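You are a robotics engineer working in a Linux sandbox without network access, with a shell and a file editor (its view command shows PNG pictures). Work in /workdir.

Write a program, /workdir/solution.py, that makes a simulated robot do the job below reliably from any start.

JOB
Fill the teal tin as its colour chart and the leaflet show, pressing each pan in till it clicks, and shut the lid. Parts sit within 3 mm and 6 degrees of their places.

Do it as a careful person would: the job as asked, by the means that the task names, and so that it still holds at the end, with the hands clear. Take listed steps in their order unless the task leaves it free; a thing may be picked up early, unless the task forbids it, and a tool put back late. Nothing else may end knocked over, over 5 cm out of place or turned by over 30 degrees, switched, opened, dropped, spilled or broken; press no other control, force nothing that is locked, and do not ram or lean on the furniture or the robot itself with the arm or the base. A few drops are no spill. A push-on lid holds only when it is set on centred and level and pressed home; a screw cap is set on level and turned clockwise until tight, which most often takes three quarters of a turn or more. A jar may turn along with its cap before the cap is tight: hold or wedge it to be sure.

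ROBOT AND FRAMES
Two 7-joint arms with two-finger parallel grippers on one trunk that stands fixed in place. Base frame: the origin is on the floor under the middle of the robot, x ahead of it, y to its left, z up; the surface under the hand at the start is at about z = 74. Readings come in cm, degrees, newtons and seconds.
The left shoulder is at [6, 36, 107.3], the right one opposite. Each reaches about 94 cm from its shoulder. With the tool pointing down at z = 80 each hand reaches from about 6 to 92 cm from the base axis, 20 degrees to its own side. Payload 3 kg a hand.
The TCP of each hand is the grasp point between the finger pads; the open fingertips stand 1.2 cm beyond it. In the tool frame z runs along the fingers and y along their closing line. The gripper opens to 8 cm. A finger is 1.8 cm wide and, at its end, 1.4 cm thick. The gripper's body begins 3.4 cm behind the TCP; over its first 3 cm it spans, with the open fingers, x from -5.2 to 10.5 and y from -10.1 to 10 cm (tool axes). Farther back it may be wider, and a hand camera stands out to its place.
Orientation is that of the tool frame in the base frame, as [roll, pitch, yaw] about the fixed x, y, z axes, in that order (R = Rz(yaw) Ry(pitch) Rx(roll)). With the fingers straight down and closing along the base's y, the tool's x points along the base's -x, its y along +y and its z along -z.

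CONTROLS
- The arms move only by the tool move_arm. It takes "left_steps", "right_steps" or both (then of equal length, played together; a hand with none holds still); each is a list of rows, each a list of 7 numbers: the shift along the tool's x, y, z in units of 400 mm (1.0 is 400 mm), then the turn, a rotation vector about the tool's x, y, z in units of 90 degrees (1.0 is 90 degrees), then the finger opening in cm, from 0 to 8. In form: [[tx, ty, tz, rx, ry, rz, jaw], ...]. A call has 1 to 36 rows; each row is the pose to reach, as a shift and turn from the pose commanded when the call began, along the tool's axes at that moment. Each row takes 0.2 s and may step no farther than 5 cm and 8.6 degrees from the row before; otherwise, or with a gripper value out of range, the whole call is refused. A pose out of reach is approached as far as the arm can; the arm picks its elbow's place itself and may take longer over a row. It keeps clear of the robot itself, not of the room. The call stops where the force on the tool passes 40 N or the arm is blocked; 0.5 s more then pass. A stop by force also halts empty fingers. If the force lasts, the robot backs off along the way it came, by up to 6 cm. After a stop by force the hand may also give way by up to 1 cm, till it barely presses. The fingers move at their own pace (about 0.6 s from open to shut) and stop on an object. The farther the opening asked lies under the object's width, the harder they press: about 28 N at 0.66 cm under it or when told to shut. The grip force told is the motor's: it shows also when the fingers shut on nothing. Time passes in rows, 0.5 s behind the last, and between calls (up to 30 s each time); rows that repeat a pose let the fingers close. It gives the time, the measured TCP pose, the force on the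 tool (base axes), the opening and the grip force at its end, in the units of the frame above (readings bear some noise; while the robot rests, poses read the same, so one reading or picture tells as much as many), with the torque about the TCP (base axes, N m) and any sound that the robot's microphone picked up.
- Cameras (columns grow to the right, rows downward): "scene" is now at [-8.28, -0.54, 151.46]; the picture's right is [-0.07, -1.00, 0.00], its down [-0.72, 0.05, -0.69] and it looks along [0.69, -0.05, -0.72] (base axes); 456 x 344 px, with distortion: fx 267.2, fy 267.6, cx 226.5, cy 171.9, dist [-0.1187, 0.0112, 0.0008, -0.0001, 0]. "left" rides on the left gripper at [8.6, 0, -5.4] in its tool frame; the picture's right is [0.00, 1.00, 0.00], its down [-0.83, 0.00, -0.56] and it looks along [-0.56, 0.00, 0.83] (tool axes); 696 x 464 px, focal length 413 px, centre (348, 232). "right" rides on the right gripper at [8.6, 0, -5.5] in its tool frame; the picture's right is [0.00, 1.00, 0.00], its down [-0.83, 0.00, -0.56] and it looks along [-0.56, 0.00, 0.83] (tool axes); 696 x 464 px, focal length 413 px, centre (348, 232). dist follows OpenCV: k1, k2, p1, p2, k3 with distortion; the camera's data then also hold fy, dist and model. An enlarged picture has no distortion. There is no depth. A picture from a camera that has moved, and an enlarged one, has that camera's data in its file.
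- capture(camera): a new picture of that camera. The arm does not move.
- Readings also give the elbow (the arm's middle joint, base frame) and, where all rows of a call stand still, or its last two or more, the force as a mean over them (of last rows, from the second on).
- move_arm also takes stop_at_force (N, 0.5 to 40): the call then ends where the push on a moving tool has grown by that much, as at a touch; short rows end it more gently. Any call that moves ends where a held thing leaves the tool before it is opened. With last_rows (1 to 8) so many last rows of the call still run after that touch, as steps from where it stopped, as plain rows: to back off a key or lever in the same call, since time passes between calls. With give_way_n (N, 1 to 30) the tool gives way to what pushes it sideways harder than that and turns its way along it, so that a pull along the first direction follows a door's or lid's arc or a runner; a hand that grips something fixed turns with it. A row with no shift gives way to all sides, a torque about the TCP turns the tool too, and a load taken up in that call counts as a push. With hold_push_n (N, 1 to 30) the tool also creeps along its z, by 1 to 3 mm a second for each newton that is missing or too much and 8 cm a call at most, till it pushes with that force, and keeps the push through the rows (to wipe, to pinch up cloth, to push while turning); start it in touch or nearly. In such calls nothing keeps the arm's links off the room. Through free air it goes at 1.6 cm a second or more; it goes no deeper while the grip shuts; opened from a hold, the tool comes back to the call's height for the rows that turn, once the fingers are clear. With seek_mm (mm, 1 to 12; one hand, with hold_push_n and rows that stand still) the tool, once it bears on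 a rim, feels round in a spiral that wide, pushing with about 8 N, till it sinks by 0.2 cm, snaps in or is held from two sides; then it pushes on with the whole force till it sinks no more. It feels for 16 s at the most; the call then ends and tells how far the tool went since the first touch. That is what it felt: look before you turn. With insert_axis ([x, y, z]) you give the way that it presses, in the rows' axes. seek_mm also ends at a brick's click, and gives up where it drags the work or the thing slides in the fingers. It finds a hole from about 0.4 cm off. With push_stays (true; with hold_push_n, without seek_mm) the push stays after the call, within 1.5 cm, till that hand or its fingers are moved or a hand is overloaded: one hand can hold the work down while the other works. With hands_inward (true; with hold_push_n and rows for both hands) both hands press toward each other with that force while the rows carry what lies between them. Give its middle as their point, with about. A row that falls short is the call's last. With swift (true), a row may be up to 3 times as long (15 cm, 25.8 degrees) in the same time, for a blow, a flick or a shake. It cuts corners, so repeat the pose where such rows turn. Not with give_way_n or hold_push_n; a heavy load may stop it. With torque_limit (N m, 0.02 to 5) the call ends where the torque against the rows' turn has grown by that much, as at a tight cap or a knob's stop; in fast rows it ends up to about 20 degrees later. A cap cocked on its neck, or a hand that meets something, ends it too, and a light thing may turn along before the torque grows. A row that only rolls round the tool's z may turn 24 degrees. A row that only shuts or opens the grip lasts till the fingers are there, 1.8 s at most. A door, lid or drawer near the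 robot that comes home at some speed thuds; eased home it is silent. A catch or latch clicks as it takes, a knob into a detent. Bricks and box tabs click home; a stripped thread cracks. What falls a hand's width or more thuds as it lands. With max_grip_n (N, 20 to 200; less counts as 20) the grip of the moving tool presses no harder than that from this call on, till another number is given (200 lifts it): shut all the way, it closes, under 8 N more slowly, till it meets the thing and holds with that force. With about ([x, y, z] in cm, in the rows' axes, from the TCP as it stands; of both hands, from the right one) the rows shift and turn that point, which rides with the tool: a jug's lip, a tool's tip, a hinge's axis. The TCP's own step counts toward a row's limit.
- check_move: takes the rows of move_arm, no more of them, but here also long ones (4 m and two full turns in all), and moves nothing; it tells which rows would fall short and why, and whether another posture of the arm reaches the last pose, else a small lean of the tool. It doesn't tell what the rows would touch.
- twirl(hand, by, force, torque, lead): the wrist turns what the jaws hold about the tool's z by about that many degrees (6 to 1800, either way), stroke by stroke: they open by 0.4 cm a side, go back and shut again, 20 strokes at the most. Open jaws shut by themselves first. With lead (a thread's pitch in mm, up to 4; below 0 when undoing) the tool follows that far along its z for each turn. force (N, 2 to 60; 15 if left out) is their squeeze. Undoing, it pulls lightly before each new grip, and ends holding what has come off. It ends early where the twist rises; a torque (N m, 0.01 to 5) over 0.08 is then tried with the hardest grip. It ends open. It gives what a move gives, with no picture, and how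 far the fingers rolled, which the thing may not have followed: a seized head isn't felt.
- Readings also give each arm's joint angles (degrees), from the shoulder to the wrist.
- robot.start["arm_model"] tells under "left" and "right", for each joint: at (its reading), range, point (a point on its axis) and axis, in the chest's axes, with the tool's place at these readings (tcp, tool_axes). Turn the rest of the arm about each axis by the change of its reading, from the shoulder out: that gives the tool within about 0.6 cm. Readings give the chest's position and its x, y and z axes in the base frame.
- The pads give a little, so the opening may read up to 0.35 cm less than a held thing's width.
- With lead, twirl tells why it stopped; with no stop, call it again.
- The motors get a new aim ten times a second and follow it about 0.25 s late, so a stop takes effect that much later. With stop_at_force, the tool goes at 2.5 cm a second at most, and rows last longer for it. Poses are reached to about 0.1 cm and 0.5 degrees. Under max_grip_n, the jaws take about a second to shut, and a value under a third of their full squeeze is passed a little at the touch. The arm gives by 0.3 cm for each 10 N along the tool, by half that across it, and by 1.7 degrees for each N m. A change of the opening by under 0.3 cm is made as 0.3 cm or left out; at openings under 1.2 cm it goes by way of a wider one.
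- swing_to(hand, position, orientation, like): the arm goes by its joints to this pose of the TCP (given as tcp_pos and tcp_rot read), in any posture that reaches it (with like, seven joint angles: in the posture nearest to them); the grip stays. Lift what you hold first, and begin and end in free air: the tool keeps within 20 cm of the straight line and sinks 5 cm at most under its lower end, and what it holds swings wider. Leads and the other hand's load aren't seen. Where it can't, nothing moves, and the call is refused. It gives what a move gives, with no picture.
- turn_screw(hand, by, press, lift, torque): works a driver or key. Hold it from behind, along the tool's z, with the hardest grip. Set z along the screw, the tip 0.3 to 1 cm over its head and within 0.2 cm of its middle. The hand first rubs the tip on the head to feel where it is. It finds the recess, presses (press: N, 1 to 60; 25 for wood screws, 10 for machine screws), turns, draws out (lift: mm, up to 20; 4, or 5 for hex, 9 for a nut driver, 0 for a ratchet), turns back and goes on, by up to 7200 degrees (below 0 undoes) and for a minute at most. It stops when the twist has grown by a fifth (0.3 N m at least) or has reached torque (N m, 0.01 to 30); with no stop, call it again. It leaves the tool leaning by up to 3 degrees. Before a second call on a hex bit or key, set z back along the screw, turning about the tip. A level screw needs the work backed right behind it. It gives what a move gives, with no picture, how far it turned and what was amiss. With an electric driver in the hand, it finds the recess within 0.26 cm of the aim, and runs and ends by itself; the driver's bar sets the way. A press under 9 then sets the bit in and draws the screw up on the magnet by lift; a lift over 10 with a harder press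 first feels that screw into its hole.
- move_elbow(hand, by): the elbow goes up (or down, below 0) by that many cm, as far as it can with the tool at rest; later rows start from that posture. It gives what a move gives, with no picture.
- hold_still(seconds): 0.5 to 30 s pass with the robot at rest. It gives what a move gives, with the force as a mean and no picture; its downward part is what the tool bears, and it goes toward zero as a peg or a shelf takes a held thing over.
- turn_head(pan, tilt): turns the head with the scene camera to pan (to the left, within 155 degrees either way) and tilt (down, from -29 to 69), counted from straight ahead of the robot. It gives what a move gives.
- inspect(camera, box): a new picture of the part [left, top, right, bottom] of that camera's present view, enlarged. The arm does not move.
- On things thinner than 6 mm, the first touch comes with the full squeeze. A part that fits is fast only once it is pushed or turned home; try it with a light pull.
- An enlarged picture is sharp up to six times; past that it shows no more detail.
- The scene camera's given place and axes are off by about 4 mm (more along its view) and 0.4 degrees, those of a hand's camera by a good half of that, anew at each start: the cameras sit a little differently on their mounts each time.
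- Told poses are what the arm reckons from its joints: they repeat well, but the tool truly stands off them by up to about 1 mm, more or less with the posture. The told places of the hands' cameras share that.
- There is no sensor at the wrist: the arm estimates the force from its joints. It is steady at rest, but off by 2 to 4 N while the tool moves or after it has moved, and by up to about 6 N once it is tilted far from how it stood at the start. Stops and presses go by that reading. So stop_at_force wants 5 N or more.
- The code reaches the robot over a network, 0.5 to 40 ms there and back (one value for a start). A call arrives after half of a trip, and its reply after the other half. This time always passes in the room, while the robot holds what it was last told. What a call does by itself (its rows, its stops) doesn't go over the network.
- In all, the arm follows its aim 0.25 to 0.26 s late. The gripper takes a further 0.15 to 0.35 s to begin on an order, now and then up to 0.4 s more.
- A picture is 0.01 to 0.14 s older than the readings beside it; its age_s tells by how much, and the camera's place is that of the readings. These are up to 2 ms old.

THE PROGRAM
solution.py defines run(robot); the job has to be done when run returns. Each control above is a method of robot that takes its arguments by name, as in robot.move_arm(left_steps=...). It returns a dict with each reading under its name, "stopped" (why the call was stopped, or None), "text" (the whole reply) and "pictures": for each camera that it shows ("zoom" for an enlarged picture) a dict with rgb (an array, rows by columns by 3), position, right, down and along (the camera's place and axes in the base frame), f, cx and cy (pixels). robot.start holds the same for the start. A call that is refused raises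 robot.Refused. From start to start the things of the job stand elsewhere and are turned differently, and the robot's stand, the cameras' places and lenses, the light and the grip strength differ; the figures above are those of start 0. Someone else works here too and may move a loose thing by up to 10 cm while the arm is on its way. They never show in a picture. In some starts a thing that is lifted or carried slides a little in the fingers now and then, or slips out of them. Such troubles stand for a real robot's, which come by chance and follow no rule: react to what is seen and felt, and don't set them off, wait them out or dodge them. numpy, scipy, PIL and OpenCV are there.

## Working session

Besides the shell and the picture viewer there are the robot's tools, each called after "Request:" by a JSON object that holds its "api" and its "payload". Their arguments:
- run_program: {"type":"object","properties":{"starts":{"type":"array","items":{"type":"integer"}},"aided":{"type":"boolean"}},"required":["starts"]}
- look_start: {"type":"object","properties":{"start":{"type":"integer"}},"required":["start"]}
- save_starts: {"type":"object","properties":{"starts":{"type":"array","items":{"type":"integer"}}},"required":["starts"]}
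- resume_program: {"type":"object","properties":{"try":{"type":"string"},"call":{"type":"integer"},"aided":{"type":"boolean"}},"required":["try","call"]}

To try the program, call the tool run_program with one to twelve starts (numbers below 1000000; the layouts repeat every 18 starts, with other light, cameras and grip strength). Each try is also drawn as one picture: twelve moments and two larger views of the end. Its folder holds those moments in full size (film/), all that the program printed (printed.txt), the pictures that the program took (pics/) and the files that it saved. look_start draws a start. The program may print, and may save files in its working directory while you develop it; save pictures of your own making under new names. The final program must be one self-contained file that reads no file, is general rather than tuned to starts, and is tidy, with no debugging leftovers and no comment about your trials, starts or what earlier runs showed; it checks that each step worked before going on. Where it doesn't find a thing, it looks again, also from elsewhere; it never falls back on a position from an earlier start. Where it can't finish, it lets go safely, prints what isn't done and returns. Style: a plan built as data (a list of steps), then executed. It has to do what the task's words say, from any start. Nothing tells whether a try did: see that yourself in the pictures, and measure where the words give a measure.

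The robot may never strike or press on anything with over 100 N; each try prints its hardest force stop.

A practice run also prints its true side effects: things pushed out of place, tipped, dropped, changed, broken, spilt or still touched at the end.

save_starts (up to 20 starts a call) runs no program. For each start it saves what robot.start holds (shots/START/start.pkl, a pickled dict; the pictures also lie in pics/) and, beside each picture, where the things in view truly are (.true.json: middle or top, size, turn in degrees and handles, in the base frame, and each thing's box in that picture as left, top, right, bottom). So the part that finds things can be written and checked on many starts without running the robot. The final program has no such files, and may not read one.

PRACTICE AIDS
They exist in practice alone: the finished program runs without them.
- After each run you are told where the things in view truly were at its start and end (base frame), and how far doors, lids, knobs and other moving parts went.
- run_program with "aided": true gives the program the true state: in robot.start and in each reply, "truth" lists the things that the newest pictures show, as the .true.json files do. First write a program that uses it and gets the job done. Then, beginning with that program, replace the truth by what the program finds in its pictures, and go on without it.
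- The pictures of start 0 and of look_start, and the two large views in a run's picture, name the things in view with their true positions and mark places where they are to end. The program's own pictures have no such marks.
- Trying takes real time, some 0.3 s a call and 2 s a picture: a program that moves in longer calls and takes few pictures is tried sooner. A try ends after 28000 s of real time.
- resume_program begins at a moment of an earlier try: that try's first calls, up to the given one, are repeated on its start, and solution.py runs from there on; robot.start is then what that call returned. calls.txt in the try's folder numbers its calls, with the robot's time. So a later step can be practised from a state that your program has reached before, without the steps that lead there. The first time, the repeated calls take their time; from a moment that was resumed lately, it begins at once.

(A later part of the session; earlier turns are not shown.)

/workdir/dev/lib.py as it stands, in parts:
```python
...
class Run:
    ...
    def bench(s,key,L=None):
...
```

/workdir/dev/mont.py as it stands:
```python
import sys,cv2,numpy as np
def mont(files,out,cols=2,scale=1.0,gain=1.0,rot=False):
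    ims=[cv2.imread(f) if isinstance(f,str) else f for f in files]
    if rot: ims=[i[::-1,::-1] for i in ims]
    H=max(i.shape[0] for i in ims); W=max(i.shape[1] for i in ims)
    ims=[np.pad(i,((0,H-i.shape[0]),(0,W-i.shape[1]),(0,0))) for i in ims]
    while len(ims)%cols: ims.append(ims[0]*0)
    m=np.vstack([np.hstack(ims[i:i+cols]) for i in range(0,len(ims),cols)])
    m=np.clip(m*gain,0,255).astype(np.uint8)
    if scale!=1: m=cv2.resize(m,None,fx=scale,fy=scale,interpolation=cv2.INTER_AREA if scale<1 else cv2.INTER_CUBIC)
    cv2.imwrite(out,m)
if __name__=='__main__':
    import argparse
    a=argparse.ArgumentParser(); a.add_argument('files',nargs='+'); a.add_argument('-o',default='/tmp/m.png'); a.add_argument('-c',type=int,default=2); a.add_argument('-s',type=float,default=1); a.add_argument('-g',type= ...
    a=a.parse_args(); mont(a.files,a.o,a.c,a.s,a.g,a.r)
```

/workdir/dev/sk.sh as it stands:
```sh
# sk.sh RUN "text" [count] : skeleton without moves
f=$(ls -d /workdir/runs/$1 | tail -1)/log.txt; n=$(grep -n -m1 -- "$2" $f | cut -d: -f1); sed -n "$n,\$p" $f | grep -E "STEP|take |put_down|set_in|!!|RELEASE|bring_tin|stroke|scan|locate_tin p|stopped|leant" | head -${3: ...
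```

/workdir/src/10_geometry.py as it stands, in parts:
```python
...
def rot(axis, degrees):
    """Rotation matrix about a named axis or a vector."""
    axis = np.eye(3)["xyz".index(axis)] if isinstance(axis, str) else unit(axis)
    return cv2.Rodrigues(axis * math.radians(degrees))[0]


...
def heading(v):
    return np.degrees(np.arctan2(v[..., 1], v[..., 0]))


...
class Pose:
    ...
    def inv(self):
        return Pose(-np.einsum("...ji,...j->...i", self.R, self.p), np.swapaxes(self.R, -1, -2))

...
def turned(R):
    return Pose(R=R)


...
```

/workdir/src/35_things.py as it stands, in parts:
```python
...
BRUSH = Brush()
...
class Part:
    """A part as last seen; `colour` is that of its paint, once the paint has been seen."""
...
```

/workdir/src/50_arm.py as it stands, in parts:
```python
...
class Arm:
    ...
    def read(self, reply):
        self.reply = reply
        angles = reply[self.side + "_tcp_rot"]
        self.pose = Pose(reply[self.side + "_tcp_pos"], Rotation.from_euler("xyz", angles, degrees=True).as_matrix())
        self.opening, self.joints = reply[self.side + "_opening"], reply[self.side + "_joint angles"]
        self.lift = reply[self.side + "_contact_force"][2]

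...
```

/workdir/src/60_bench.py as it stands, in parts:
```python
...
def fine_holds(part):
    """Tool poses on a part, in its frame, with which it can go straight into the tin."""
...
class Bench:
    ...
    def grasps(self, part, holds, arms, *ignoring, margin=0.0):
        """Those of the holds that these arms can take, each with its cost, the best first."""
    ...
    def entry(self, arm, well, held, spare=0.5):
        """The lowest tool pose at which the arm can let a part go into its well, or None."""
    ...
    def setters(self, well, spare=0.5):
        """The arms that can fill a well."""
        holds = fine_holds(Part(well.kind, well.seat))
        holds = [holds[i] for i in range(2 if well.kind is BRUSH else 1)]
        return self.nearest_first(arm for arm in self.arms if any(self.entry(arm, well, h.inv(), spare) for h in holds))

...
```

```bash
cd /workdir && cat src/50_arm.py src/70_scout.py
```

```text
# ---------------------------------------------------------------- the arms

EASY_POSTURE = [0.0, -30.0, 0.0, 150.0, 0.0, 60.0, 0.0]


class Trouble(Exception):
    """Something did not go as meant; the step is taken up again from what is then seen."""


class Arm:
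    """One arm: its reach, its moves and its camera."""

    def __init__(self, robot, side):
        self.robot, self.side = robot, side
        self.read(robot.start)
        self.jaw = WIDE
        self.lens = LENS.p
        self.frame = View(robot.start["pictures"][side])
        model = robot.start["arm_model"][side]
        chest = Pose(robot.start["chest position"], np.transpose(robot.start["chest axes"]))
        joints, last_axis = chest(model["point"]), chest.R @ model["axis"][6]
        self.shoulder = joints[1]
        self.span = np.linalg.norm(joints[3] - joints[1]) + np.linalg.norm(joints[4] - joints[3])
        self.length = (chest(model["tcp"]) - joints[5]) @ self.pose.R[:, 2]
        self.offset = np.linalg.norm(np.cross(joints[6] - joints[5], last_axis))
        self.twist_range = np.ptp(model["range"][6]) / 2
        self.twist_middle = 0.0
        sense = -np.sign(last_axis @ self.pose.R[:, 2])
        self.twist_middle = self.posture(self.pose)[1] + sense * (np.mean(model["range"][6]) - model["at"][6])
        self.outward = np.sign(self.shoulder[1])
        self.rest = Pose(self.shoulder + (32, 4 * self.outward, 0), DOWN)

    @property
    def twisted(self):
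        """Whether the upper arm has rolled over, which takes the joints near their ends."""
        return abs(self.joints[2]) > 90

    @property
    def parked(self):
        return self.pose.gap(self.rest)[0] < 2.0 and not self.twisted

    def read(self, reply):
        self.reply = reply
        angles = reply[self.side + "_tcp_rot"]
        self.pose = Pose(reply[self.side + "_tcp_pos"], Rotation.from_euler("xyz", angles, degrees=True).as_matrix())
        self.opening, self.joints = reply[self.side + "_opening"], reply[self.side + "_joint angles"]
        self.lift = reply[self.side + "_contact_force"][2]

    # --- what it can do

    def posture(self, pose):
        """Where the wrist stands for a tool pose, and how far the last joint is off its middle."""
        inward = unit(pose.inv()(self.shoulder) * (1, 1, 0))
        return pose(self.offset * inward - self.length * UP), wrap(heading(inward) - self.twist_middle)

    def reaches(self, pose, spare=0.0):
        wrist, twist = self.posture(pose)
        stretch = np.linalg.norm(wrist - self.shoulder, axis=-1)
        return (28 < stretch) & (stretch < self.span - 1.2 - spare) & (abs(twist) < self.twist_range - 12 - 3 * spare)

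    def body(self):
        """The room that the hand and the wrist now take."""
        return (PALM + fingers(self.opening)).at(self.pose) + WRIST.at(Pose(self.posture(self.pose)[0], self.pose.R))

    def headroom(self, poses, obstacles):
        """The gap that the palm and the wrist keep at each pose of a stack."""
        return np.minimum(PALM.clearances(poses, obstacles),
                          WRIST.clearances(Pose(self.posture(poses)[0], poses.R), obstacles))

    def room(self, poses, jaw, obstacles, spare=0.5):
        """For each pose of a stack the gap that the hand keeps, up to 1 cm; below zero where it won't do."""
        room, fit = np.full(len(poses.p), -1.0), self.reaches(poses, spare)
        poses, half = poses[fit], np.outer(np.broadcast_to(jaw, len(fit))[fit], (0, 0.5, 0))
        tips = (finger.clearances(poses.along(side * half), obstacles, 1.0) for side, finger in FINGERS.items())
        room[fit] = np.minimum(self.headroom(poses, obstacles) - 0.5, np.minimum(*tips))
        return room

    def between(self, a, b, step=4.0, turn=7.5):
        """Poses from a on to b, turning the way round that the wrist allows."""
        lean_a, lean_b = (turn_onto(-UP, p.R[:, 2]) for p in (a, b))
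        yaw_a, yaw_b = (heading(-(lean.T @ p.R)[:, 0]) for lean, p in ((lean_a, a), (lean_b, b)))
        by_wrist = self.posture(b)[1] - self.posture(a)[1]
        sweep = by_wrist + wrap(yaw_b - yaw_a - by_wrist)
        lean_a, lean_b = rotvec(lean_a), rotvec(lean_b)
        turning = abs(sweep) + np.linalg.norm(lean_b - lean_a)
        count = max(1, math.ceil(np.linalg.norm(b.p - a.p) / step), math.ceil(turning / turn))
        return [Pose(a.p + s * (b.p - a.p), from_rotvec(lean_a + s * (lean_b - lean_a)) @ tool(yaw_a + s * sweep))
                for s in np.arange(1, count + 1) / count]

    def route(self, goal, obstacles, riding):
        """The lowest free way to the goal, as corner poses; `riding` are the boxes of the fingers and their load."""
        def gap(poses):
            return min(self.headroom(poses, obstacles).min(), riding.clearances(poses, obstacles).min())

        start = self.pose
        margin = min(0.9, gap(Pose.stack([start, goal])) - 0.05)
        for rise, slanting in itertools.product((0, 2, 4.5, 8, 12, 17, 23), (False, True)):
            top = max(start.p[2], goal.p[2]) if rise == 0 else min(start.p[2], goal.p[2]) + rise
            a, b = (p.shifted((p.R[:, 2] / p.R[2, 2] if slanting else UP) * max(0.0, top - p.p[2])) for p in (start, goal))
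            middle = self.between(a, b, step=np.linalg.norm(b.p - a.p) / 1.9 + 1e-3, turn=1e3)[0]
            detours = [[], [Pose(a.p, b.R)], [Pose(b.p, a.R)]]
            detours += [[middle.shifted(by)] for by in ((-9, 0, 0), (0, 9, 0), (0, -9, 0), (-18, 0, 0))]
            for detour in detours:
                corners = [start, a, *detour, b, goal]
                poses = Pose.stack([p for leg in zip(corners, corners[1:]) for p in self.between(*leg, step=1.5)])
                at_start = np.linalg.norm(poses.p - start.p, axis=1) < 2
                if (self.reaches(poses, -0.8) | at_start).all() and gap(poses) >= margin:
                    return corners[1:]
        raise Trouble(f"the {self.side} hand finds no free way")

    # --- moving

    def order(self, control, **arguments):
        """Calls a control that moves the arm; tells why it was stopped, if it was."""
        try:
            self.read(control(**arguments))
        except self.robot.Refused as refusal:
            raise Trouble(f"a move of the {self.side} hand was refused: {refusal}") from refusal
        return self.reply["stopped"]

    def play(self, poses, **options):
        """Sends poses, given in the tool's present frame, as the rows of one call."""
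        rows = [[float(x) for x in (*(p.p / 40), *(rotvec(p.R) / 90), self.jaw)] for p in poses]
        return self.order(self.robot.move_arm, **{self.side + "_steps": rows}, **options)

    def follow(self, poses, **options):
        """Runs through poses in free air and comes to rest at the last."""
        poses, here = poses + poses[-1:], self.pose
        for first in range(0, len(poses), 20):
            rows = poses[first:first + 20]
            if self.play([here.inv() @ p for p in rows], **options):
                raise Trouble(f"the {self.side} hand was {self.reply['stopped'].split(';')[0]}")
            here = rows[-1]

    def move(self, goal, step=4.0, **options):
        """Straight to a pose."""
        self.follow(self.between(self.pose, goal, step), **options)
        self.arrive(goal)

    def arrive(self, goal):
        if self.pose.gap(goal)[0] > 0.45 or self.pose.gap(goal)[1] > 2.5:
            raise Trouble(f"the {self.side} hand does not get to its place")

    def travel(self, goal, obstacles, load, jaw):
        """To a pose round all obstacles; an empty hand may set its fingers on the way."""
        jaw = self.jaw if jaw is None else jaw
        poses, here = [], self.pose
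        for corner in self.route(goal, obstacles, fingers(self.opening) + (load if len(load) else fingers(jaw))):
            if max(here.gap(corner)) > 0.05:
                poses += poses[-1:] + self.between(here, corner, 3.0 if len(load) else 4.5)
                here = corner
        self.jaw = jaw
        for first in range(0, max(len(poses), 1), 16):
            leg = poses[first:first + 16] or [goal]
            self.follow(self.between(self.pose, leg[0], 4.8, 8.2) + leg[1:])
            self.lift_elbow()
        self.arrive(goal)

    def lift_elbow(self):
        """Left to itself the elbow wanders aside, toward the walls and the ends of the joints."""
        if abs(np.sin(np.radians(self.joints[1:3])).prod()) > 0.2:
            with suppress(Trouble):
                self.order(self.robot.move_elbow, hand=self.side, by=20)

    def lay_by(self):
        """A pose high over the hand's present way, from which the arm can swing to its rest."""
        way = self.outward * min(0.0, self.outward * heading(self.pose.p - self.shoulder))
        return Pose(self.shoulder + 56 * rot("z", way)[:, 0], tool(way))

    def swing_to_rest(self):
        angles = Rotation.from_matrix(self.rest.R).as_euler("xyz", degrees=True)
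        self.order(self.robot.swing_to, hand=self.side, position=self.rest.p.tolist(), orientation=angles.tolist(),
                   like=EASY_POSTURE)
        self.arrive(self.rest)

    def nudge(self, shift, step=0.3, **options):
        """Shifts the commanded pose by a vector in base axes; tells whether the move was stopped."""
        count = max(1, math.ceil(np.linalg.norm(shift) / step))
        shares = np.minimum(np.arange(1, count + 3) / count, 1)
        return self.play([Pose(s * (shift @ self.pose.R)) for s in shares], **options)

    def trim(self, point, goal, within):
        """Brings a point of the tool over a goal by plain shifts, which the play in the wrist does not upset."""
        for _ in range(4):
            off = (goal - self.pose(point)) * (1, 1, 0)
            if np.linalg.norm(off) < within:
                return
            self.nudge(off)

    def grip(self, jaw):
        self.jaw = float(np.clip(jaw, 0, WIDE))
        for _ in range(3):
            before = self.opening
            self.play([Pose()] * 3)
            if abs(self.opening - self.jaw) < 0.2 or abs(self.opening - before) < 0.05:
                return
            if self.jaw == 0 and self.reply[self.side + "_grip_force"] > 15:
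                return

    def heard(self, *sounds):
        lines = [line for line in self.reply["text"].splitlines() if line.startswith("heard")]
        return any(sound in line for line in lines for sound in sounds)

    # --- looking

    def see(self, point=None, width=None, box=None):
        """A picture from the hand's camera: all of its view, a box of it, or `width` cm round a point."""
        if point is not None:
            self.frame.camera = self.pose @ LENS
            box = self.frame.box(point, width)
        box = box or [0.0, 0.0, *map(float, self.frame.size)]
        view = View(self.robot.inspect(camera=self.side, box=box)["pictures"]["zoom"])
        view.tool = Pose(self.pose.p, view.camera.R @ LENS.R.T)
        view.camera = Pose(view.tool(self.lens), view.camera.R)
        view.hidden = fingers(self.opening).grown(0.08).at(view.tool)
        return view

    def find_lens(self):
        """Measures where the camera truly sits, from how it sees the fingers."""
        self.grip(WIDE)
        edges = finger_edges(self.opening)
        views = [self.see(self.pose((0.5, side * (self.opening / 2 + 0.6), 0.3)), 4.6) for side in (-1, 1)]
        for view in views:
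            view.camera, view.hidden = Pose(self.lens, LENS.R), Boxes()
        tries = [fit_edges(edges, Pose(start), views, (0.35, 0.15, 0.06), (0.3,) * 3 + (0.01,) * 3)
                 for start in itertools.product((-0.2, 0.2), repeat=3)]
        best = max(tries, key=lambda fit: fit.score)
        if best.score > 0.5:
            self.lens = self.lens - best.pose.p
        return best.score > 0.5


# ---------------------------------------------------------------- looking round

TABLE = 74.0
FAR = 34.0
TILES = [np.array([x, y, x + 0.546, y + 0.546]) for x in (0.086, 0.368) for y in (0.043, 0.41)]
FLIP = turned(rot("x", 180))
OTHER_COLOUR = 30.0
DARKEST_WHITE = 0.66


class Load:
    """A part in a hand; `held` is its pose in the tool's frame."""

    def __init__(self, arm, part, held):
        self.arm, self.part, self.held = arm, part, held

    def boxes(self):
        return self.part.kind.box.at(self.held)


def read_paint(part, view):
    """Notes the paint's colour, and on which side it is, as far as the picture shows."""
    for pose in (part.pose, part.pose @ FLIP):
        colour = paint_colour(part.kind, pose, view)
        if colour is not None:
            painted = colour.min() < DARKEST_WHITE
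            part.pose = pose if painted else pose @ FLIP
            part.colour = colour if painted else part.colour
            return


class Scout:
    """Takes the cameras round and keeps the bench up to date."""

    def __init__(self, robot):
        self.robot = robot
        self.arms = [Arm(robot, side) for side in ("left", "right")]
        self.bench = Bench(self.arms, TABLE)
        self.tin = self.bench.tin
        self.middle = None
        self.load = None
        self.hints = []

    # --- going

    def travel(self, arm, pose, jaw=None):
        others = Boxes.union([other.body() for other in self.arms if other is not arm])
        load = self.load.boxes() if self.load and self.load.arm is arm else Boxes()
        arm.travel(pose, self.bench.obstacles() + others, load, jaw)

    def park(self, *arms):
        for arm in arms or self.arms:
            if not arm.parked:
                with suppress(Trouble):
                    self.travel(arm, arm.lay_by())
                if arm.pose.p[2] < self.bench.table + 25:
                    raise Trouble(f"the {arm.side} hand does not get clear of the table")
                arm.swing_to_rest()

    def go(self, arm, pose, jaw=None):
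        """Takes one hand to a pose, with the other out of the way."""
        self.park(*(other for other in self.arms if other is not arm or arm.twisted))
        self.travel(arm, pose, jaw)

    def look_at(self, targets, distance=FAR, **how):
        arm, pose = self.bench.viewpoint(targets, distance, arms=self.load and [self.load.arm], **how)
        self.go(arm, pose, None if self.load else WIDE)
        return arm

    def see_past_parts(self, arm, *where):
        """A picture in which the loose parts and the one in the hand count as being in the way."""
        view = arm.see(*where).behind(self.bench.loose().grown(0.1))
        return view.behind(self.load.boxes().grown(0.05).at(view.tool)) if self.load else view

    # --- the table and the tin

    def find_lenses(self):
        for arm in self.arms:
            if not arm.find_lens():
                self.park(arm)
                arm.find_lens()

    def survey_table(self):
        """Finds the boards, the table's edge and the leaflet with the head's camera."""
        def zoom(point, width):
            return View(self.robot.inspect(camera="scene", box=whole.box(point, width))["pictures"]["zoom"])

        bench, (pan, tilt) = self.bench, self.robot.start["head pan, tilt"]
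        self.park()
        for turn in (0, 15, -15):
            if turn:
                self.robot.turn_head(pan=pan + turn, tilt=tilt)
            whole = View(self.robot.capture(camera="scene")["pictures"]["scene"])
            ahead = whole.on_level(whole.centre, bench.table + BOARD_HEIGHT)
            boards = find_boards([whole, *(zoom(ahead + (0, y, 0), 58) for y in (24, -24))], ahead)
            if len(boards) == 2:
                self.middle = np.mean([board.p for board in boards], 0)
                behind = self.middle + (25, 0, -0.4)
                edge = find_table_edge([whole], boards)
                bench.boards, bench.edge = boards, edge.along(edge.inv()(self.middle) * (0, 1, 0))
                bench.walls = BEYOND_TABLE.at(bench.edge)
                bench.leaflet = find_leaflet([whole, zoom(behind + 12 * UP, 62)], behind) or bench.leaflet
                if bench.leaflet:
                    return
        if not bench.boards:
            raise Trouble("the boards are not to be seen")

    def place_tin(self, pose, anchor=(0, 0, 0)):
        """Enters the tin as level; a slant that the camera saw is taken out about the point `anchor` of the tin."""
        flat = rot("z", pose.yaw)
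        self.tin.pose = Pose(pose(anchor) - flat @ anchor, flat)
        self.bench.table = self.tin.pose.p[2] - Tin.TRAY

    def locate_tin(self):
        """Finds the tin, from where it was last seen or from between the boards."""
        tin, last = self.tin, self.tin.pose.p if self.tin.pose else self.middle
        for shift, turn in (((0, 0, 0), 0), ((-8, 0, 0), 50), ((8, 0, 0), -50), ((0, 15, 0), -25), ((0, -15, 0), 25)):
            point = np.array([*last[:2], self.bench.table + Tin.TRAY]) + shift
            arm = self.look_at(point + rectangle(0, 0, 8, 8), turn=turn)
            views = [self.see_past_parts(arm)]
            fit = find_tin(tin, views, point, 14)
            if fit.score > 0.6 and fit.seen > 200:
                views.append(self.see_past_parts(arm, fit.pose.p, 30))
                return self.place_tin(fit_edges(tin, fit.pose, views, (0.15, 0.06), NEARLY_LEVEL).pose)
        raise Trouble("the tin is not to be seen")

    def watch_tin(self, arm, anchor):
        """Brings the tin's pose up to date from a hand that hovers over it."""
        tin, view = self.tin, self.see_past_parts(arm)
        fits = []
        for shift in ((0, 0, 0), (0.3, 0, 0), (-0.3, 0, 0), (0, 0.3, 0), (0, -0.3, 0)):
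            fits.append(fit_edges(tin, tin.pose.along(shift), [view], (0.5, 0.25, 0.1, 0.05), NEARLY_LEVEL))
            if fits[-1].score > 0.9:
                break
        fit = max(fits, key=lambda fit: fit.score)
        if fit.score < 0.8 or fit.pose.gap(tin.pose)[0] > 1.2:
            self.locate_tin()
            raise Trouble("the tin was not where it had been")
        self.place_tin(fit.pose, anchor)

    def watch_marks(self, view):
        """Corrects the tin's place by a close picture of its wells."""
        tin = self.tin
        fit = fit_edges(tin.marks(tin.pose, view), tin.pose, [view], (0.2, 0.08, 0.04), (0.2, 0.2, *[0.002] * 4))
        if fit.seen > 12:
            if fit.score < 0.5:
                raise Trouble("the tin has moved under the hand")
            self.place_tin(fit.pose)

    def read_chart(self):
        """Measures how far the lid stands open and reads the colour of each well off the chart."""
        tin, pans = self.tin, self.tin.rows[0] + self.tin.rows[1]
        for turn in (0, 60, -60):
            lid = tin.lid(tin.pose)
            swatches = lid(np.array([(*well.swatch, Tin.CHART_DEPTH - 0.5) for well in pans]))
            view = self.look_at(swatches, turn=turn, facing=-lid.R[:, 2]).see(swatches.mean(0), 32)
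            angle = lid_angle(tin, view)
            if angle:
                tin.angle = angle
                for well, colour in chart_colours(tin, view, angle).items():
                    well.colour = colour
            if all(well.colour is not None for well in pans):
                return
        raise Trouble("the colour chart is not to be read")

    # --- the parts

    def screens(self):
        return self.tin.lid_boxes(self.tin.pose) + self.tin.contents().at(self.tin.pose)

    def check(self, arm, part):
        """Takes a close picture of a part and fits it anew; tells whether it is there."""
        view = arm.see(part.pose.p, 5 + 2 * np.linalg.norm(part.kind.half))
        fit = fit_part(part.kind, part.pose, [view.behind(self.screens() + self.bench.loose(part))], (0.4, 0.15, 0.05))
        if fit.score < 0.7 or fit.seen < 30:
            return False
        part.pose = fit.pose
        read_paint(part, view)
        return True

    def take_stock(self, arm, view):
        """Strikes out the parts that a picture should show and does not, and enters those that are new."""
        bench, view = self.bench, view.behind(self.screens())
        for part in list(bench.parts):
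            clear = view.behind(bench.loose(part))
            if clear.sees(part.pose(part.kind.hull)).mean() > 0.9 and fit_part(part.kind, part.pose, [clear]).score < 0.6:
                bench.parts.remove(part)
        ground = bench.ground() + self.tin.base_boxes(self.tin.pose)
        for part in find_parts(view, ground, bench.loose()):
            if self.check(arm, part) and bench.loose().distance(part.pose.p)[0] > 0.3:
                bench.parts.append(part)

    def scan(self, point, turn=0.0):
        """Looks over the table round a point."""
        bench = self.bench
        arm = self.look_at(point + rectangle(0, 0, 8, 8), turn=turn)
        whole = arm.see()
        for index, board in enumerate(bench.boards):
            if whole.sees(board.p)[0]:
                bench.boards[index] = fit_edges(BOARD_EDGES, board, [whole], (2, 0.8, 0.3), (1.5, 1.5, *[0.01] * 3, 4)).pose
        for tile in TILES:
            self.take_stock(arm, arm.see(box=(tile * np.tile(whole.size, 2)).tolist()))
        brush = None if self.have(BRUSH) else find_brush(whole.behind(self.screens()), bench.ground())
        if brush and self.check(arm, brush):
            bench.parts.append(brush)
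            if brush.pose.p[2] > bench.ground().top(brush.pose.p)[0] + 1.2:
                bench.rests = BRUSH_RESTS.at(level(*brush.pose.p, heading(brush.pose.R[:, 2])))

    def lookouts(self):
        """Where to look for what is missing: where it was last, on the boards, then all over the table."""
        bench = self.bench
        hints, self.hints = self.hints[::-1], []
        around = [bench.edge((x, y, 0)) for x in (10, 30) for y in (0, -22, 22, -44, 44)]
        likely = [*hints, *(board.p for board in bench.boards)]
        for points, turn in ((likely, 0), (likely, 60), ([self.tin.pose.p, *around], 0), (likely, -60), (around, -60)):
            yield from ((np.array([*point[:2], bench.table + 1]), turn) for point in points)

    def seek(self, enough):
        """Looks round till `enough` holds."""
        for point, turn in self.lookouts():
            if enough():
                return
            with suppress(Trouble):
                self.scan(point, turn)

    def have(self, kind):
        return [part for part in self.bench.parts + ([self.load.part] if self.load else []) if part.kind is kind]

    def wanted(self, kind):
        return [well for well in self.tin.wells if well.kind is kind and not well.filled]

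    def find_all(self):
        """Looks for all that is yet to go into the tin; what stays hidden is sought again when its turn comes."""
        self.seek(lambda: all(len(self.have(kind)) >= len(self.wanted(kind)) for kind in (*KINDS, BRUSH)))
        self.hints = []

    def find_for(self, well):
        if self.hints or not self.part_for(well):
            self.find_all()
        if not self.part_for(well):
            raise Trouble(f"the part for the {well.name} is not to be found")
        return self.part_for(well)

    def part_for(self, well):
        """The part that belongs in a well, or None; a pan whose paint has not shown yet may be any."""
        parts, wells = self.have(well.kind), self.wanted(well.kind)
        if well.kind is not PAN or not parts:
            return parts[0] if parts else None
        gaps = np.array([[OTHER_COLOUR if part.colour is None else colour_gap(part.colour, other.colour)
                          for part in parts] for other in wells])
        pairs = dict(zip(*linear_sum_assignment(gaps ** 2)))
        index = pairs.get(wells.index(well))
        return None if index is None else parts[index]
```

```bash
cd /workdir && cat dev/lib.py dev/flipsim.py dev/plansim.py dev/hooks.py dev/ed.py build.sh; ls dev runs | head -150
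```

```text
import glob,pickle,json,sys,time
for _f in sorted(glob.glob('/workdir/src/*.py')): exec(compile(open(_f).read(),_f,'exec'))
sys.path.insert(0,'/workdir/dev')
from mont import mont
np.set_printoptions(precision=3,suppress=True,linewidth=170)
def loadpic(path):
    d=json.load(open(path[:-4]+'.json')); d['rgb']=cv2.imread(path)[...,::-1].copy(); return d
def draw(view,pts,img=None,col=(0,255,0),gain=1.4):
    if img is None: img=np.clip(view.rgb[...,::-1]*gain,0,255).astype(np.uint8).copy()
    for u,v in view.project(pts).reshape(-1,2):
        if 0<=u<img.shape[1] and 0<=v<img.shape[0]: cv2.circle(img,(int(u*16-8),int(v*16-8)),14,col,-1,cv2.LINE_AA,4)
    return img
def unpack(d):
    v=View(dict(position=d['p'],right=d['R'][:,0],down=d['R'][:,1],along=d['R'][:,2],f=d['f'][0],fy=d['f'][1],cx=d['centre'][0],cy=d['centre'][1],rgb=d['rgb']))
    v.hidden=Boxes(*d['hid']); return v
def truthpose(t): return level(*t['centre'],t['yaw'])
def dataset():
    out={}
    for d in sorted(glob.glob('/workdir/runs/009_*')+glob.glob('/workdir/runs/010_*')+glob.glob('/workdir/runs/011_*')):
        s=int(d.split('start')[1]); o=pickle.load(open(d+'/out.pkl','rb'))
        for c in ('scene','left','right'):
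            for t in json.load(open(f'/workdir/shots/{s%18}/pics/000_{c}.true.json'))['things']: o['truth'].setdefault(t['name'],t)
        o['scene']=[unpack(v) for v in o['scene']]; o['views']=[(a,b,k,[unpack(v) for v in vs]) for a,b,k,vs in o['views']]
        out[s%18]=o
    return dict(sorted(out.items()))
def stitch(vs):
    t=vs[1:]; c=t[0].centre; W,H=int(696+196*696/380),int(464+170*696/380)
    img=np.zeros((H,W,3),np.uint8)
    for v in t:
        d=c-v.centre; M=np.float32([[1,0,d[0]],[0,1,d[1]]])
        w=cv2.warpAffine(v.rgb,M,(W,H),flags=cv2.INTER_CUBIC,borderMode=cv2.BORDER_REPLICATE); m=cv2.warpAffine(np.ones(v.rgb.shape[:2],np.uint8),M,(W,H),flags=cv2.INTER_NEAREST)
        img[m>0]=w[m>0]
    return unpack(dict(p=t[0].camera.p,R=t[0].camera.R,f=t[0].f,centre=c,rgb=img,hid=(t[0].hidden.c,t[0].hidden.R,t[0].hidden.h)))
def crop(v,point,r=60,k=3):
    u,w=np.clip(v.project(point),r,v.size-r).astype(int)
    return View(dict(position=v.eye,right=v.camera.R[:,0],down=v.camera.R[:,1],along=v.camera.R[:,2],f=v.f[0]*k,cx=(v.centre[0]-u+r)*k,cy=(v.centre[1]-w+r)*k,rgb=cv2.resize(v.rgb[w-r:w+r,u-r:u+r],None,fx=k,fy=k,interpolation=cv2.INTER_CUBIC)))
def plan_view(b,extra=(),k=7,centre=None,size=(62,90)):
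    c=np.mean([x.p for x in b.boards],0) if centre is None else centre
    img=np.full((int(size[0]*k),int(size[1]*k),3),255,np.uint8)
    px=lambda P:np.column_stack([(c[1]+size[1]/2-P[:,1])*k,(c[0]+size[0]*0.55-P[:,0])*k]).astype(np.int32)
    def boxes(B,col):
        for cc,R,h in zip(B.c,B.R,B.h):
            P=cc+(np.array(list(itertools.product((-1,1),repeat=3)))*h)@R.T; cv2.polylines(img,[cv2.convexHull(px(P))],True,col,1,cv2.LINE_AA)
    boxes(b.board_boxes(),(0,140,200)); boxes(b.fixtures(),(150,150,150)); boxes(b.tin.boxes(),(130,130,0)); boxes(b.loose(),(0,0,0))
    for p in b.parts: cv2.putText(img,getattr(p,'name','').replace('large ','')[:4]+(' %d'%p.pose.tilt if p.pose.tilt>3 else ''),tuple(map(int,px(p.pose.p[None])[0]+(-12,-12))),0,0.4,(0,0,200))
    for a in b.arms: cv2.circle(img,tuple(map(int,px(a.shoulder[None])[0])),int(79.4*k),(0,200,0),1)
    cv2.polylines(img,[px(b.edge(np.array([(0,-60,0),(0,60,0.)])))],False,(0,0,0),1)
    for B in extra: boxes(B,(255,0,255))
    return img
KIND={k.name:k for k in (*KINDS,BRUSH)}
class Run:
    def __init__(s,pat):
        s.d=sorted(glob.glob('/workdir/runs/'+pat))[-1]; s.g=pickle.load(open(s.d+'/dbg.pkl','rb')); s.fits=s.g['views']
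        s.files=dict(zip([int(l.split()[0]) for l in open(s.d+'/calls.txt') if 'inspect' in l],sorted(glob.glob(s.d+'/pics/*_zoom.png'),key=lambda f:int(f.split('/')[-1].split('_')[0]))))
    def view(s,n,hidden=None):
        v=View(loadpic(s.files[n])); p,R,tp,tR,o,side=s.g['cams'][n]; v.camera=Pose(p,R); v.tool=Pose(tp,tR); v.opening=o; v.side=side; v.n=n
        v.hidden=Boxes(*hidden) if hidden else fingers(o).grown(0.08).at(v.tool); return v
    def case(s,f):
        who,c,ns,hs,name,p0,p1,filled=f
        thing=KIND.get(name) or Tin()
        if name=='tin':
            for w,x in zip(thing.wells,filled): w.filled=x
        return thing,[s.view(n,h) for n,h in zip(ns,hs)],Pose(*p0),Pose(*p1)
    def at(s,n,who=None): return [s.case(f) for f in s.fits if f[2][-1]==n and who in (None,f[0])]
    def show(s,n,who=None,gain=1.3):
        img=None
        for (t,vs,p0,p1) in s.at(n,who):
            v=vs[-1]; P=t.edges(p1,v).at(p1).points; img=draw(v,P[v.sees(P)],img,(0,255,0) if not isinstance(t,Tin) else (0,0,255),gain)
        return img if img is not None else draw(s.view(n),np.zeros((0,3)),gain=gain)
    def bench(s,key,L=None):
        o=s.g['states'][key]; L=int(s.d.split('start')[1])%18
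        class R_: pass
        r=R_(); r.start=pickle.load(open(f'/workdir/shots/{L}/start.pkl','rb')); arms=[Arm(r,x) for x in ('left','right')]
        for a,(p,op,jaw) in zip(arms,o['arms']): a.pose,a.opening,a.jaw=Pose(*p),op,jaw
        b=Bench(arms,o['table']); b.boards=[Pose(*x) for x in o['boards']]; b.edge=Pose(*o['edge']); b.walls=BEYOND_TABLE.at(b.edge); b.leaflet=o['leaflet'] and Pose(*o['leaflet']); b.tin.pose=Pose(*o['tin']); b.tin.angle=o['angle']; b.rests=Boxes(*o['rests'])
        b.parts=[Part(KIND[k],Pose(*p),c) for k,p,c in o['parts']]
        for w,(c,f) in zip(b.tin.wells,o['wells']): w.colour,w.filled=c,f
        return b
exec(open('/workdir/dev/plansim.py').read().split("if __name__")[0])
rng=np.random.default_rng(int(sys.argv[1])); import collections; tally=collections.Counter()
for trial in range(int(sys.argv[2])):
    L=rng.integers(18); b=bench(L); t0=time.time()
    free=[p for p in b.parts if b.can_take(p,b.tin,*b.parts)]
    if not b.workable(0.5,free): b.tin.pose=b.tin_shift(free)[1]
    k=rng.choice([*range(12),12,12,13,13,13,14,14]); 
    for n,w in list(zip(names,b.tin.wells))[:k]: b.parts.remove([p for p in b.parts if n in p.name][0]); w.filled=True
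    w=b.tin.wells[k]; p=[p for p in b.parts if names[k] in p.name][0]; src=p.pose.p
    way=rng.choice(['down','down','side','end','up']) if p.kind is not BRUSH else 'up'
    R={'down':rot('x',180),'side':rot('y',90),'end':rot('x',90),'up':np.eye(3)}[way] if p.kind is not BRUSH else rot('y',90)
    while 1:
        s=rng.uniform(); xy=src*(1-s)+b.tin.pose.p*s+rng.normal(0,5,3); pose=Pose((*xy[:2],80),rot('z',rng.uniform(0,360))@R)
        ground=b.ground()+Tin.DECK.at(b.tin.pose); tops=ground.top(pose(p.kind.hull))
        if np.ptp(tops)>0.1 or b.edge.inv()(pose.p)[0]<2: continue
        p.pose=pose.shifted(UP*(tops[0]+0.03-lowest(p.kind,pose)))
        if p.boxes().clearance(b.things(p))>0: break
    where='tin' if b.tin.covers(p.pose.p) else 'out'; s=''; takers=b.setters(w); P0=b.tin.pose.inv()(p.pose.p); ok=False
    for _ in range(6):
        g=b.next_grasp(p,w)
        if not g:
            o=b.blocker(p); g=o and b.next_grasp(o,None,shun=p)
            if g: s+='[%s%s]'%(o.name,stage(b,o,g,None,p)); continue
            g=b.any_grasp(p)
            if g: s+='ANY'+stage(b,p,g,w); continue
            if where=='out':
                m=None if b.workable(0.5,[p]) else b.tin_shift([p])
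                if m: s+='SHIFT'; b.tin.pose=m[1]; continue
            s+='!!NONE'; break
        s+=' '+g.arm.side[0].upper()+'%d'%slant(p.pose@g.hold)
        if b.entry(g.arm,w,g.hold.inv()): ok=True; break
        s+=stage(b,p,g,w)
    tally[p.kind.name,str(way),where,ok]+=1
    if not ok or len(sys.argv)>3: print(L,k,p.kind.name,way,where,P0.round(1),s,'%.1fs'%(time.time()-t0),flush=True)
for k in sorted(tally): print(k,tally[k])
exec(open('/workdir/dev/lib.py').read())
B=pickle.load(open('/workdir/dev/benches.pkl','rb'))
names='yellow orange red pink purple blue teal green beige brown grey black eraser gold brush'.split()
class R_: pass
def bench(L):
    r=R_(); r.start=pickle.load(open(f'/workdir/shots/{L}/start.pkl','rb')); arms=[Arm(r,s) for s in ('left','right')]
    for a in arms: a.pose=a.rest
    o=B[L]; b=Bench(arms,74.0); b.boards=[Pose(*x) for x in o['boards']]; e=Pose(*o['edge']); b.edge=e.along(e.inv()(np.mean([x.p for x in b.boards],0))*(0,1,0)); b.walls=BEYOND_TABLE.at(b.edge); b.leaflet=Pose(*o['leaflet']); b.tin.pose=Pose(*o['tin'])
    for n,k,p in o['parts']:
        q=Part({x.name:x for x in (*KINDS,BRUSH)}[k],Pose(*p)); q.name=n; b.parts.append(q)
    return b
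def stage(b,p,g,takers,shun=None):
    held=g.hold.inv(); l=b.landing(g.arm,p,held,max(1,min(2,upright_rank(p.kind,p.pose.R))),takers,shun) or b.landing(g.arm,p,held,4,(),shun); ly=l@held
    p.pose=squared(ly); p.pose=p.pose.shifted(UP*(lowest(p.kind,ly)-0.12-lowest(p.kind,p.pose)))
    return '>%s'%('%d'%ly.tilt if ly.tilt>3 else '')
if __name__=='__main__':
  for L in eval(sys.argv[1]):
    b=bench(L); t0=time.time(); line=[]
    free=[p for p in b.parts if b.can_take(p,b.tin,*b.parts)]; line.append(str([p.name for p in b.parts if p not in free]))
    if not b.workable(0.5,free):
        m=b.tin_shift(free)
        if m: line.append('SHIFT %s %s %.0f'%(m[0].arm.side,(m[1].p-b.tin.pose.p).round(1),wrap(m[1].yaw-b.tin.pose.yaw))); b.tin.pose=m[1]
        else: line.append('NOSHIFT!')
    line.append('(%.1fs)'%(time.time()-t0))
    for n,w in zip(names,b.tin.wells):
        p=[p for p in b.parts if n in p.name][0]; s=''; takers=b.setters(w)
        for _ in range(4):
            g=b.next_grasp(p,takers) if takers else None
            if not g:
                o=b.blocker(p); g=o and b.next_grasp(o,b.arms,shun=p)
                if g: s+='[%s%s]'%(o.name,stage(b,o,g,b.arms,p)); continue
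                g=b.any_grasp(p)
                if g: s+='ANY'+stage(b,p,g,takers); continue
                s+='!!NONE'; break
            sl=slant(p.pose@g.hold); s+=g.arm.side[0].upper()+('%d'%sl if sl>4 else '')
            ax=abs(g.hold.R[:,1]).max(); s+='~' if ax<0.99 and not p.kind.round else ''
            if b.entry(g.arm,w,g.hold.inv()): break
            s+=stage(b,p,g,takers)
        b.parts.remove(p); w.filled=True; line.append(s)
    lp=b.lid_push(); line.append('lid %s %d'%(lp[0].side,slant(lp[1][0])) if lp else 'NOLID!')
    print(L,' '.join(line),'%.1fs'%(time.time()-t0),flush=True)


# ======== development hooks
import time as _time, pickle as _pickle, traceback as _tb, functools as _ft, sys as _sys
np.set_printoptions(precision=2, suppress=True, linewidth=200)
class _G: f=None; depth=0; worker=None; pics=0; calls=0; t0=_time.time(); views=[]; truth=None
def _log(*a):
    if _G.f is None: _G.f=open('log.txt','w')
    print('%4.0f c%-4d'%(_time.time()-_G.t0,_G.calls)+' '*_G.depth,*a,file=_G.f,flush=True)
def _s(x):
    if isinstance(x,Pose): return '(%s y%.1f t%.1f)'%(x.p,x.yaw,min(x.tilt,180-x.tilt)) if x.p.ndim==1 else 'stack'
    if isinstance(x,Part): return '%s%s%s'%(x.kind.name,_s(x.pose),'' if x.colour is None else x.colour)
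    if isinstance(x,Well): return x.name
    if isinstance(x,Arm): return x.side
    if isinstance(x,Grasp): return 'G(%s %s %.1f)'%(x.arm.side,_s(x.hold),x.jaw)
    if isinstance(x,Fit): return 'Fit(%s s%.2f n%d)'%(_s(x.pose),x.score,x.seen)
    if isinstance(x,(list,tuple)): return '['+' '.join(map(_s,x[:3]))+']'
    if isinstance(x,(View,Boxes)) or callable(x): return type(x).__name__
    return str(x)
def _trace(cls,names):
    for n in names.split():
        def mk(f,n):
            @_ft.wraps(f)
            def g(self,*a,**k):
                _log(n,*map(_s,a)); _G.depth+=1
                try: r=f(self,*a,**k)
                except Trouble as e: _G.depth-=1; _log('!!',n,e); raise
                _G.depth-=1
                if r is not None: _log('=',_s(r))
                return r
            return g
        setattr(cls,n,mk(getattr(cls,n),n))
_trace(Scout,'survey_table locate_tin read_chart check scan find_all')
_trace(Worker,'take put_down set_in see_in fill push_home bring_tin_near lower_lid snap_lid stroke settle recover find_again')
_fe=fit_edges
def fit_edges(thing,pose,views,*a,**k):
    r=_fe(thing,pose,views,*a,**k); who=_sys._getframe(1).f_code.co_name
    if who in('weigh_up','watch_tin','lies_in','locate_tin','watch_marks'):
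        _log(who,'p%s'%getattr(views[-1],'n','?'),_s(r),'d',r.pose.p-pose.p,'%.1f'%pose.gap(r.pose)[1])
        _G.views.append((who,_G.calls,[getattr(v,'n',None) for v in views],[(v.hidden.c,v.hidden.R,v.hidden.h) for v in views],getattr(thing,'name','tin'),(pose.p,pose.R),(r.pose.p,r.pose.R),[w.filled for w in _G.worker.tin.wells]))
    return r
_fw=fit_in_well
def fit_in_well(kind,pose,view):
    r=_fw(kind,pose,view); views=[view]; pose=pose.shifted(0.1*UP)
    _log('lies_in','p%s'%view.n,_s(r),'d',r.pose.p-pose.p,'%.1f'%pose.gap(r.pose)[1])
    _G.views.append(('lies_in',_G.calls,[view.n],[(v.hidden.c,v.hidden.R,v.hidden.h) for v in views],kind.name,(pose.p,pose.R),(r.pose.p,r.pose.R),[w.filled for w in _G.worker.tin.wells]))
    return r
_fp=fit_part
def fit_part(kind,pose,views,*a,**k):
    r=_fp(kind,pose,views,*a,**k); who=_sys._getframe(1).f_code.co_name
    if who=='check':
        _log(who,'p%s'%getattr(views[-1],'n','?'),_s(r),'d',r.pose.p-pose.p,'%.1f'%pose.gap(r.pose)[1])
        _G.views.append((who,_G.calls,[getattr(v,'n',None) for v in views],[(v.hidden.c,v.hidden.R,v.hidden.h) for v in views],kind.name,(pose.p,pose.R),(r.pose.p,r.pose.R),[w.filled for w in _G.worker.tin.wells]))
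    return r
_see=Arm.see; _cams={}
def _see2(self,*a,**k):
    v=_see(self,*a,**k); v.n=_G.calls; _cams[v.n]=(v.camera.p,v.camera.R,v.tool.p,v.tool.R,self.opening,self.side); return v
Arm.see=_see2
_lg=Worker.let_go
def _lg2(self,play):
    l=self.load; w=[w for w in self.tin.wells if not w.filled]; P=self.tin.pose.inv()@l.arm.pose@l.held
    if w: _log('RELEASE',w[0].name,P(l.part.kind.foot)-w[0].seat.p*(1,1,0),'yaw %.1f tilt %.1f'%(wrap(P.yaw,180),P.tilt),'held',l.held.p)
    return _lg(self,play)
Worker.let_go=_lg2
_fl=Arm.find_lens
def _fl2(self):
    r=_fl(self); _log('lens',self.side,r,self.lens); return r
Arm.find_lens=_fl2
class _Robot:
    def __init__(s,r): s._r=r; s.start=r.start; s.Refused=r.Refused
    def __getattr__(s,n):
        f=getattr(s._r,n)
        def g(**k):
            r=f(**k); _G.calls+=1
            if n in('move_arm','move_elbow','swing_to'):
                h=k.get('hand') or ('left' if 'left_steps' in k else 'right')
                ex=[l[:150] for l in r['text'].split('\n') if l and not l.startswith(('left_','right_','chest','head','clock','left joints allow','right joints allow','stops so far')) and (n!='move_elbow' or 'out of reach' not in l)]
                _log('.',h[0],len(k[h+'_steps']) if n=='move_arm' else n,np.array(r[h+'_tcp_pos']),np.array(r[h+'_tcp_rot']).round(1),'F',np.array(r[h+'_contact_force']).round(0),'o',r[h+'_opening'],'t',r['clock'],'j',np.array(r[h+'_joint angles']).round(0).astype(int),'e',np.array(r[h+'_elbow']).round(0).astype(int),*ex)
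            return r
        return g
_run=run; _wi=Worker.__init__
def _wi2(self,robot): _wi(self,robot); _G.worker=self
Worker.__init__=_wi2
_co=carry_out; _states={}
def _state(w):
    pk=lambda p:p and (p.p,p.R); b=w.bench
    return dict(table=b.table,boards=[pk(x) for x in b.boards],edge=pk(b.edge),leaflet=pk(b.leaflet),tin=pk(b.tin.pose),angle=b.tin.angle,rests=(b.rests.c,b.rests.R,b.rests.h),middle=w.middle,lens=[a.lens for a in w.arms],
      parts=[(p.kind.name,pk(p.pose),p.colour) for p in b.parts],wells=[(x.colour,x.filled) for x in b.tin.wells],arms=[(pk(a.pose),a.opening,a.jaw) for a in w.arms],calls=_G.calls)
def carry_out(step,worker):
    _log('#### STEP',step.what); _states[step.what]=_state(worker); return _co(step,worker)
def run(robot):
    _G.t0=_time.time()
    try: _run(_Robot(robot))
    except Exception: _log(_tb.format_exc()); print(_tb.format_exc()[-900:])
    _states['end']=_state(_G.worker)
    _pickle.dump(dict(views=_G.views,cams=_cams,states=_states),open('dbg.pkl','wb')); print('calls',_G.calls,'real %.0f s'%(_time.time()-_G.t0))
def sub(f,a,b):
    f='/workdir/src/'+f if '/' not in f else f
    import glob
    f=glob.glob(f+'*')[0]
    s=open(f).read(); assert s.count(a)==1,(f,a,s.count(a)); open(f,'w').write(s.replace(a,b))
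def between(f,a,b,new):
    import glob
    f=glob.glob('/workdir/src/'+f+'*')[0]
    s=open(f).read(); i=s.index(a); j=s.index(b,i+1); assert s.count(a)==1,(a,s.count(a)); open(f,'w').write(s[:i]+new+s[j:])
cd /workdir; if [ "$1" = final ]; then cat src/*.py > solution.py; else cat src/*.py dev/hooks.py $2 > solution.py; fi; python -c "import ast;ast.parse(open('solution.py').read())"; wc -l solution.py
dev:
base.py
benches.pkl
bias.py
ed.py
exp1.py
exp2.py
exp3.py
exp4.py
exp5.py
flipsim.py
he.pkl
hooks.py
lg.sh
lib.py
misaim.py
miss.sh
mkbench.py
mont.py
plansim.py
pr.sh
rel.py
show.py
sk.sh

runs:
002_start0
003_start0
004_start0
005_start0
006_start1
006_start17
006_start4
007_start0
008_start0
009_start1
010_start18
010_start20
010_start21
010_start22
010_start23
010_start24
010_start25
010_start26
010_start27
011_start28
011_start29
011_start30
011_start31
011_start32
011_start33
011_start34
011_start35
012_start0
013_start0
013_start1
013_start20
013_start21
014_start1
014_start21
015_start21
016_start21
017_start38
017_start39
017_start41
018_start38
018_start41
018_start48
018_start51
019_start4
019_start8
020_start0
020_start7
021_start55
021_start57
021_start60
021_start63
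021_start64
021_start65
021_start67
021_start68
021_start70
021_start71
```

```bash
cd /workdir && cat > /tmp/t57.py <<'E'
exec(open('/workdir/dev/lib.py').read())
r=Run('021_start57'); b=r.bench('end'); w=b.tin.cradle
print('tin',b.tin.pose.p,b.tin.pose.yaw,[ (p.kind.name,p.pose.p,heading(p.pose.R[:,2])) for p in b.parts])
print('setters',[a.side for a in b.setters(w)])
p=[p for p in b.parts if p.kind is BRUSH]
for arm in b.arms:
    hs=fine_holds(Part(BRUSH,w.seat))
    print(arm.side,[bool(b.entry(arm,w,hs[i].inv())) for i in range(len(hs.p))])
if p:
    p=p[0]
    for c,g in b.grasps(p,fine_holds(p),b.arms)[:12]:
        print(round(c,2),g.arm.side,g.hold.p,g.hold.R[:,0].round(2),[bool(b.entry(g.arm,w,turned(rot('y',t))@g.hold.inv())) for t in (-2.5,0,2.5)])
E
python /tmp/t57.py; sh dev/sk.sh '021_start57' 'set in the brush' 40 170
```

```text
tin [ 63.535 -17.244  74.791] 89.95845622297959 [('brush', array([ 73.495, -57.202,  74.592]), np.float64(162.78394011778798))]
setters ['right']
left [False, False, False, True, True, False, False, False, False, True, True, False, False, False, False, True, True, False, False, False, False, True, True, False, False, False, False, True, True, False, False, False, False, True, True, False, False, False, False, True, True, False]
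right [True, True, True, True, True, True, True, True, True, True, True, True, True, True, True, True, True, True, True, True, True, True, True, True, True, True, True, True, True, True, True, True, True, True, True, True, True, True, True, True, True, True]
6.36 right [0.  0.9 0. ] [0. 0. 1.] [False, True, False]
6.96 right [0.  0.9 0. ] [0. 0. 1.] [False, True, False]
7.72 right [0.  0.9 0. ] [-0. -0. -1.] [True, True, True]
8.32 right [0.  0.9 0. ] [-0. -0. -1.] [True, True, True]
10.56 right [ 0.   0.9 -1.2] [0. 0. 1.] [False, True, False]
10.56 right [0.  0.9 1.2] [0. 0. 1.] [False, True, False]
11.16 right [ 0.   0.9 -1.2] [0. 0. 1.] [False, True, False]
11.16 right [0.  0.9 1.2] [0. 0. 1.] [False, True, False]
11.92 right [ 0.   0.9 -1.2] [-0. -0. -1.] [True, True, True]
11.92 right [0.  0.9 1.2] [-0. -0. -1.] [True, True, True]
12.52 right [ 0.   0.9 -1.2] [-0. -0. -1.] [True, True, True]
12.52 right [0.  0.9 1.2] [-0. -0. -1.] [True, True, True]
c573 #### STEP set in the brush
c573 take brush([70.73 -40.58 76.21] y0.2 t90.0) G(right ([0. 0.9 0. ] y90.0 t90.0) 2.3)
c580 put_down [right left] brush([70.66 -40.54 78.65] y-0.0 t87.5)
c586 RELEASE brush [-40.11 -9.75 -0.12] yaw -18.1 tilt 89.5 held [0.04 -0.02 1.07]
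c589 take brush([73.45 -57.23 74.57] y-107.5 t90.0) G(right ([0. 0.9 0. ] y90.0 t90.0) 2.3)
c596 put_down [right left] brush([73.35 -57.2 76.91] y-107.5 t87.4)
c599 RELEASE brush [-40.15 -9.79 -0.19] yaw -17.8 tilt 89.7 held [0.15 -0.02 1.08]
c602 take brush([73.49 -57.27 74.64] y-107.2 t90.0) G(right ([0. 0.9 0. ] y90.0 t90.0) 2.3)
c609 put_down [right left] brush([73.39 -57.33 76.92] y-107.0 t87.6)
c612 RELEASE brush [-40.03 -9.77 -0.24] yaw -18.1 tilt 90.2 held [0.11 -0.02 1.08]
c615 take brush([73.47 -57.17 74.63] y-107.4 t90.0) G(right ([0. 0.9 0. ] y90.0 t90.0) 2.3)
c622 put_down [right left] brush([73.34 -57.16 76.88] y-107.2 t87.4)
c625 RELEASE brush [-40.04 -9.78 -0.19] yaw -18.1 tilt 90.2 held [0.12 -0.02 1.12]
c628 take brush([73.49 -57.19 74.62] y-107.4 t90.0) G(right ([0. 0.9 0. ] y90.0 t90.0) 2.3)
c635 put_down [right left] brush([73.46 -57.24 76.9 ] y-107.4 t87.4)
c638 RELEASE brush [-40.09 -9.7 -0.24] yaw -17.7 tilt 90.0 held [0.05 -0.02 1.14]
c641 take brush([73.43 -57.2 74.63] y-107.0 t90.0) G(right ([0. 0.9 0. ] y90.0 t90.0) 2.3)
c648 put_down [right left] brush([73.33 -57.15 76.94] y-106.9 t87.4)
c651 RELEASE brush [-40.14 -9.76 -0.24] yaw -18.1 tilt 90.2 held [0.14 -0.02 1.11]
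c654 !! fill the part for the brush does not get there
c655 take brush([73.44 -57.27 74.61] y-107.4 t90.0) G(right ([0. 0.9 0. ] y90.0 t90.0) 2.3)
c662 put_down [right left] brush([73.36 -57.2 76.93] y-107.4 t87.5)
c665 RELEASE brush [-40.13 -9.73 -0.28] yaw -18.2 tilt 89.9 held [0.13 -0.02 1.03]
c668 take brush([73.44 -57.25 74.6 ] y-107.5 t90.0) G(right ([0. 0.9 0. ] y90.0 t90.0) 2.3)
c675 put_down [right left] brush([73.39 -57.26 76.84] y-107.6 t87.5)
c678 RELEASE brush [-40.11 -9.76 -0.22] yaw -17.9 tilt 89.9 held [0.06 -0.02 1.09]
c681 take brush([73.46 -57.22 74.59] y-107.1 t90.0) G(right ([0. 0.9 0. ] y90.0 t90.0) 2.3)
c688 put_down [right left] brush([73.35 -57.23 76.93] y-107.1 t87.5)
c691 RELEASE brush [-40.08 -9.78 -0.23] yaw -18.0 tilt 89.6 held [0.11 -0.02 1.11]
c694 take brush([73.51 -57.2 74.6 ] y-107.3 t90.0) G(right ([0. 0.9 0. ] y90.0 t90.0) 2.3)
c701 put_down [right left] brush([73.39 -57.19 76.9 ] y-107.6 t87.3)
c704 RELEASE brush [-40.08 -9.77 -0.19] yaw -18.0 tilt 89.9 held [0.1 -0.02 1.11]
c707 take brush([73.47 -57.18 74.6 ] y-107.3 t90.0) G(right ([0. 0.9 0. ] y90.0 t90.0) 2.3)
c714 put_down [right left] brush([73.38 -57.15 76.92] y-107.3 t87.3)
c717 RELEASE brush [-40.17 -9.8 -0.22] yaw -17.6 tilt 90.2 held [0.11 -0.02 1.17]
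c720 take brush([73.51 -57.27 74.62] y-106.9 t90.0) G(right ([0. 0.9 0. ] y90.0 t90.0) 2.3)
c727 put_down [right left] brush([73.4 -57.35 76.94] y-106.9 t87.4)
c730 RELEASE brush [-40.06 -9.73 -0.25] yaw -17.6 tilt 89.9 held [0.05 -0.02 1.14]
c733 !! fill the part for the brush does not get there
c734 take brush([73.46 -57.2 74.59] y-107.0 t90.0) G(right ([0. 0.9 0. ] y90.0 t90.0) 2.3)
```

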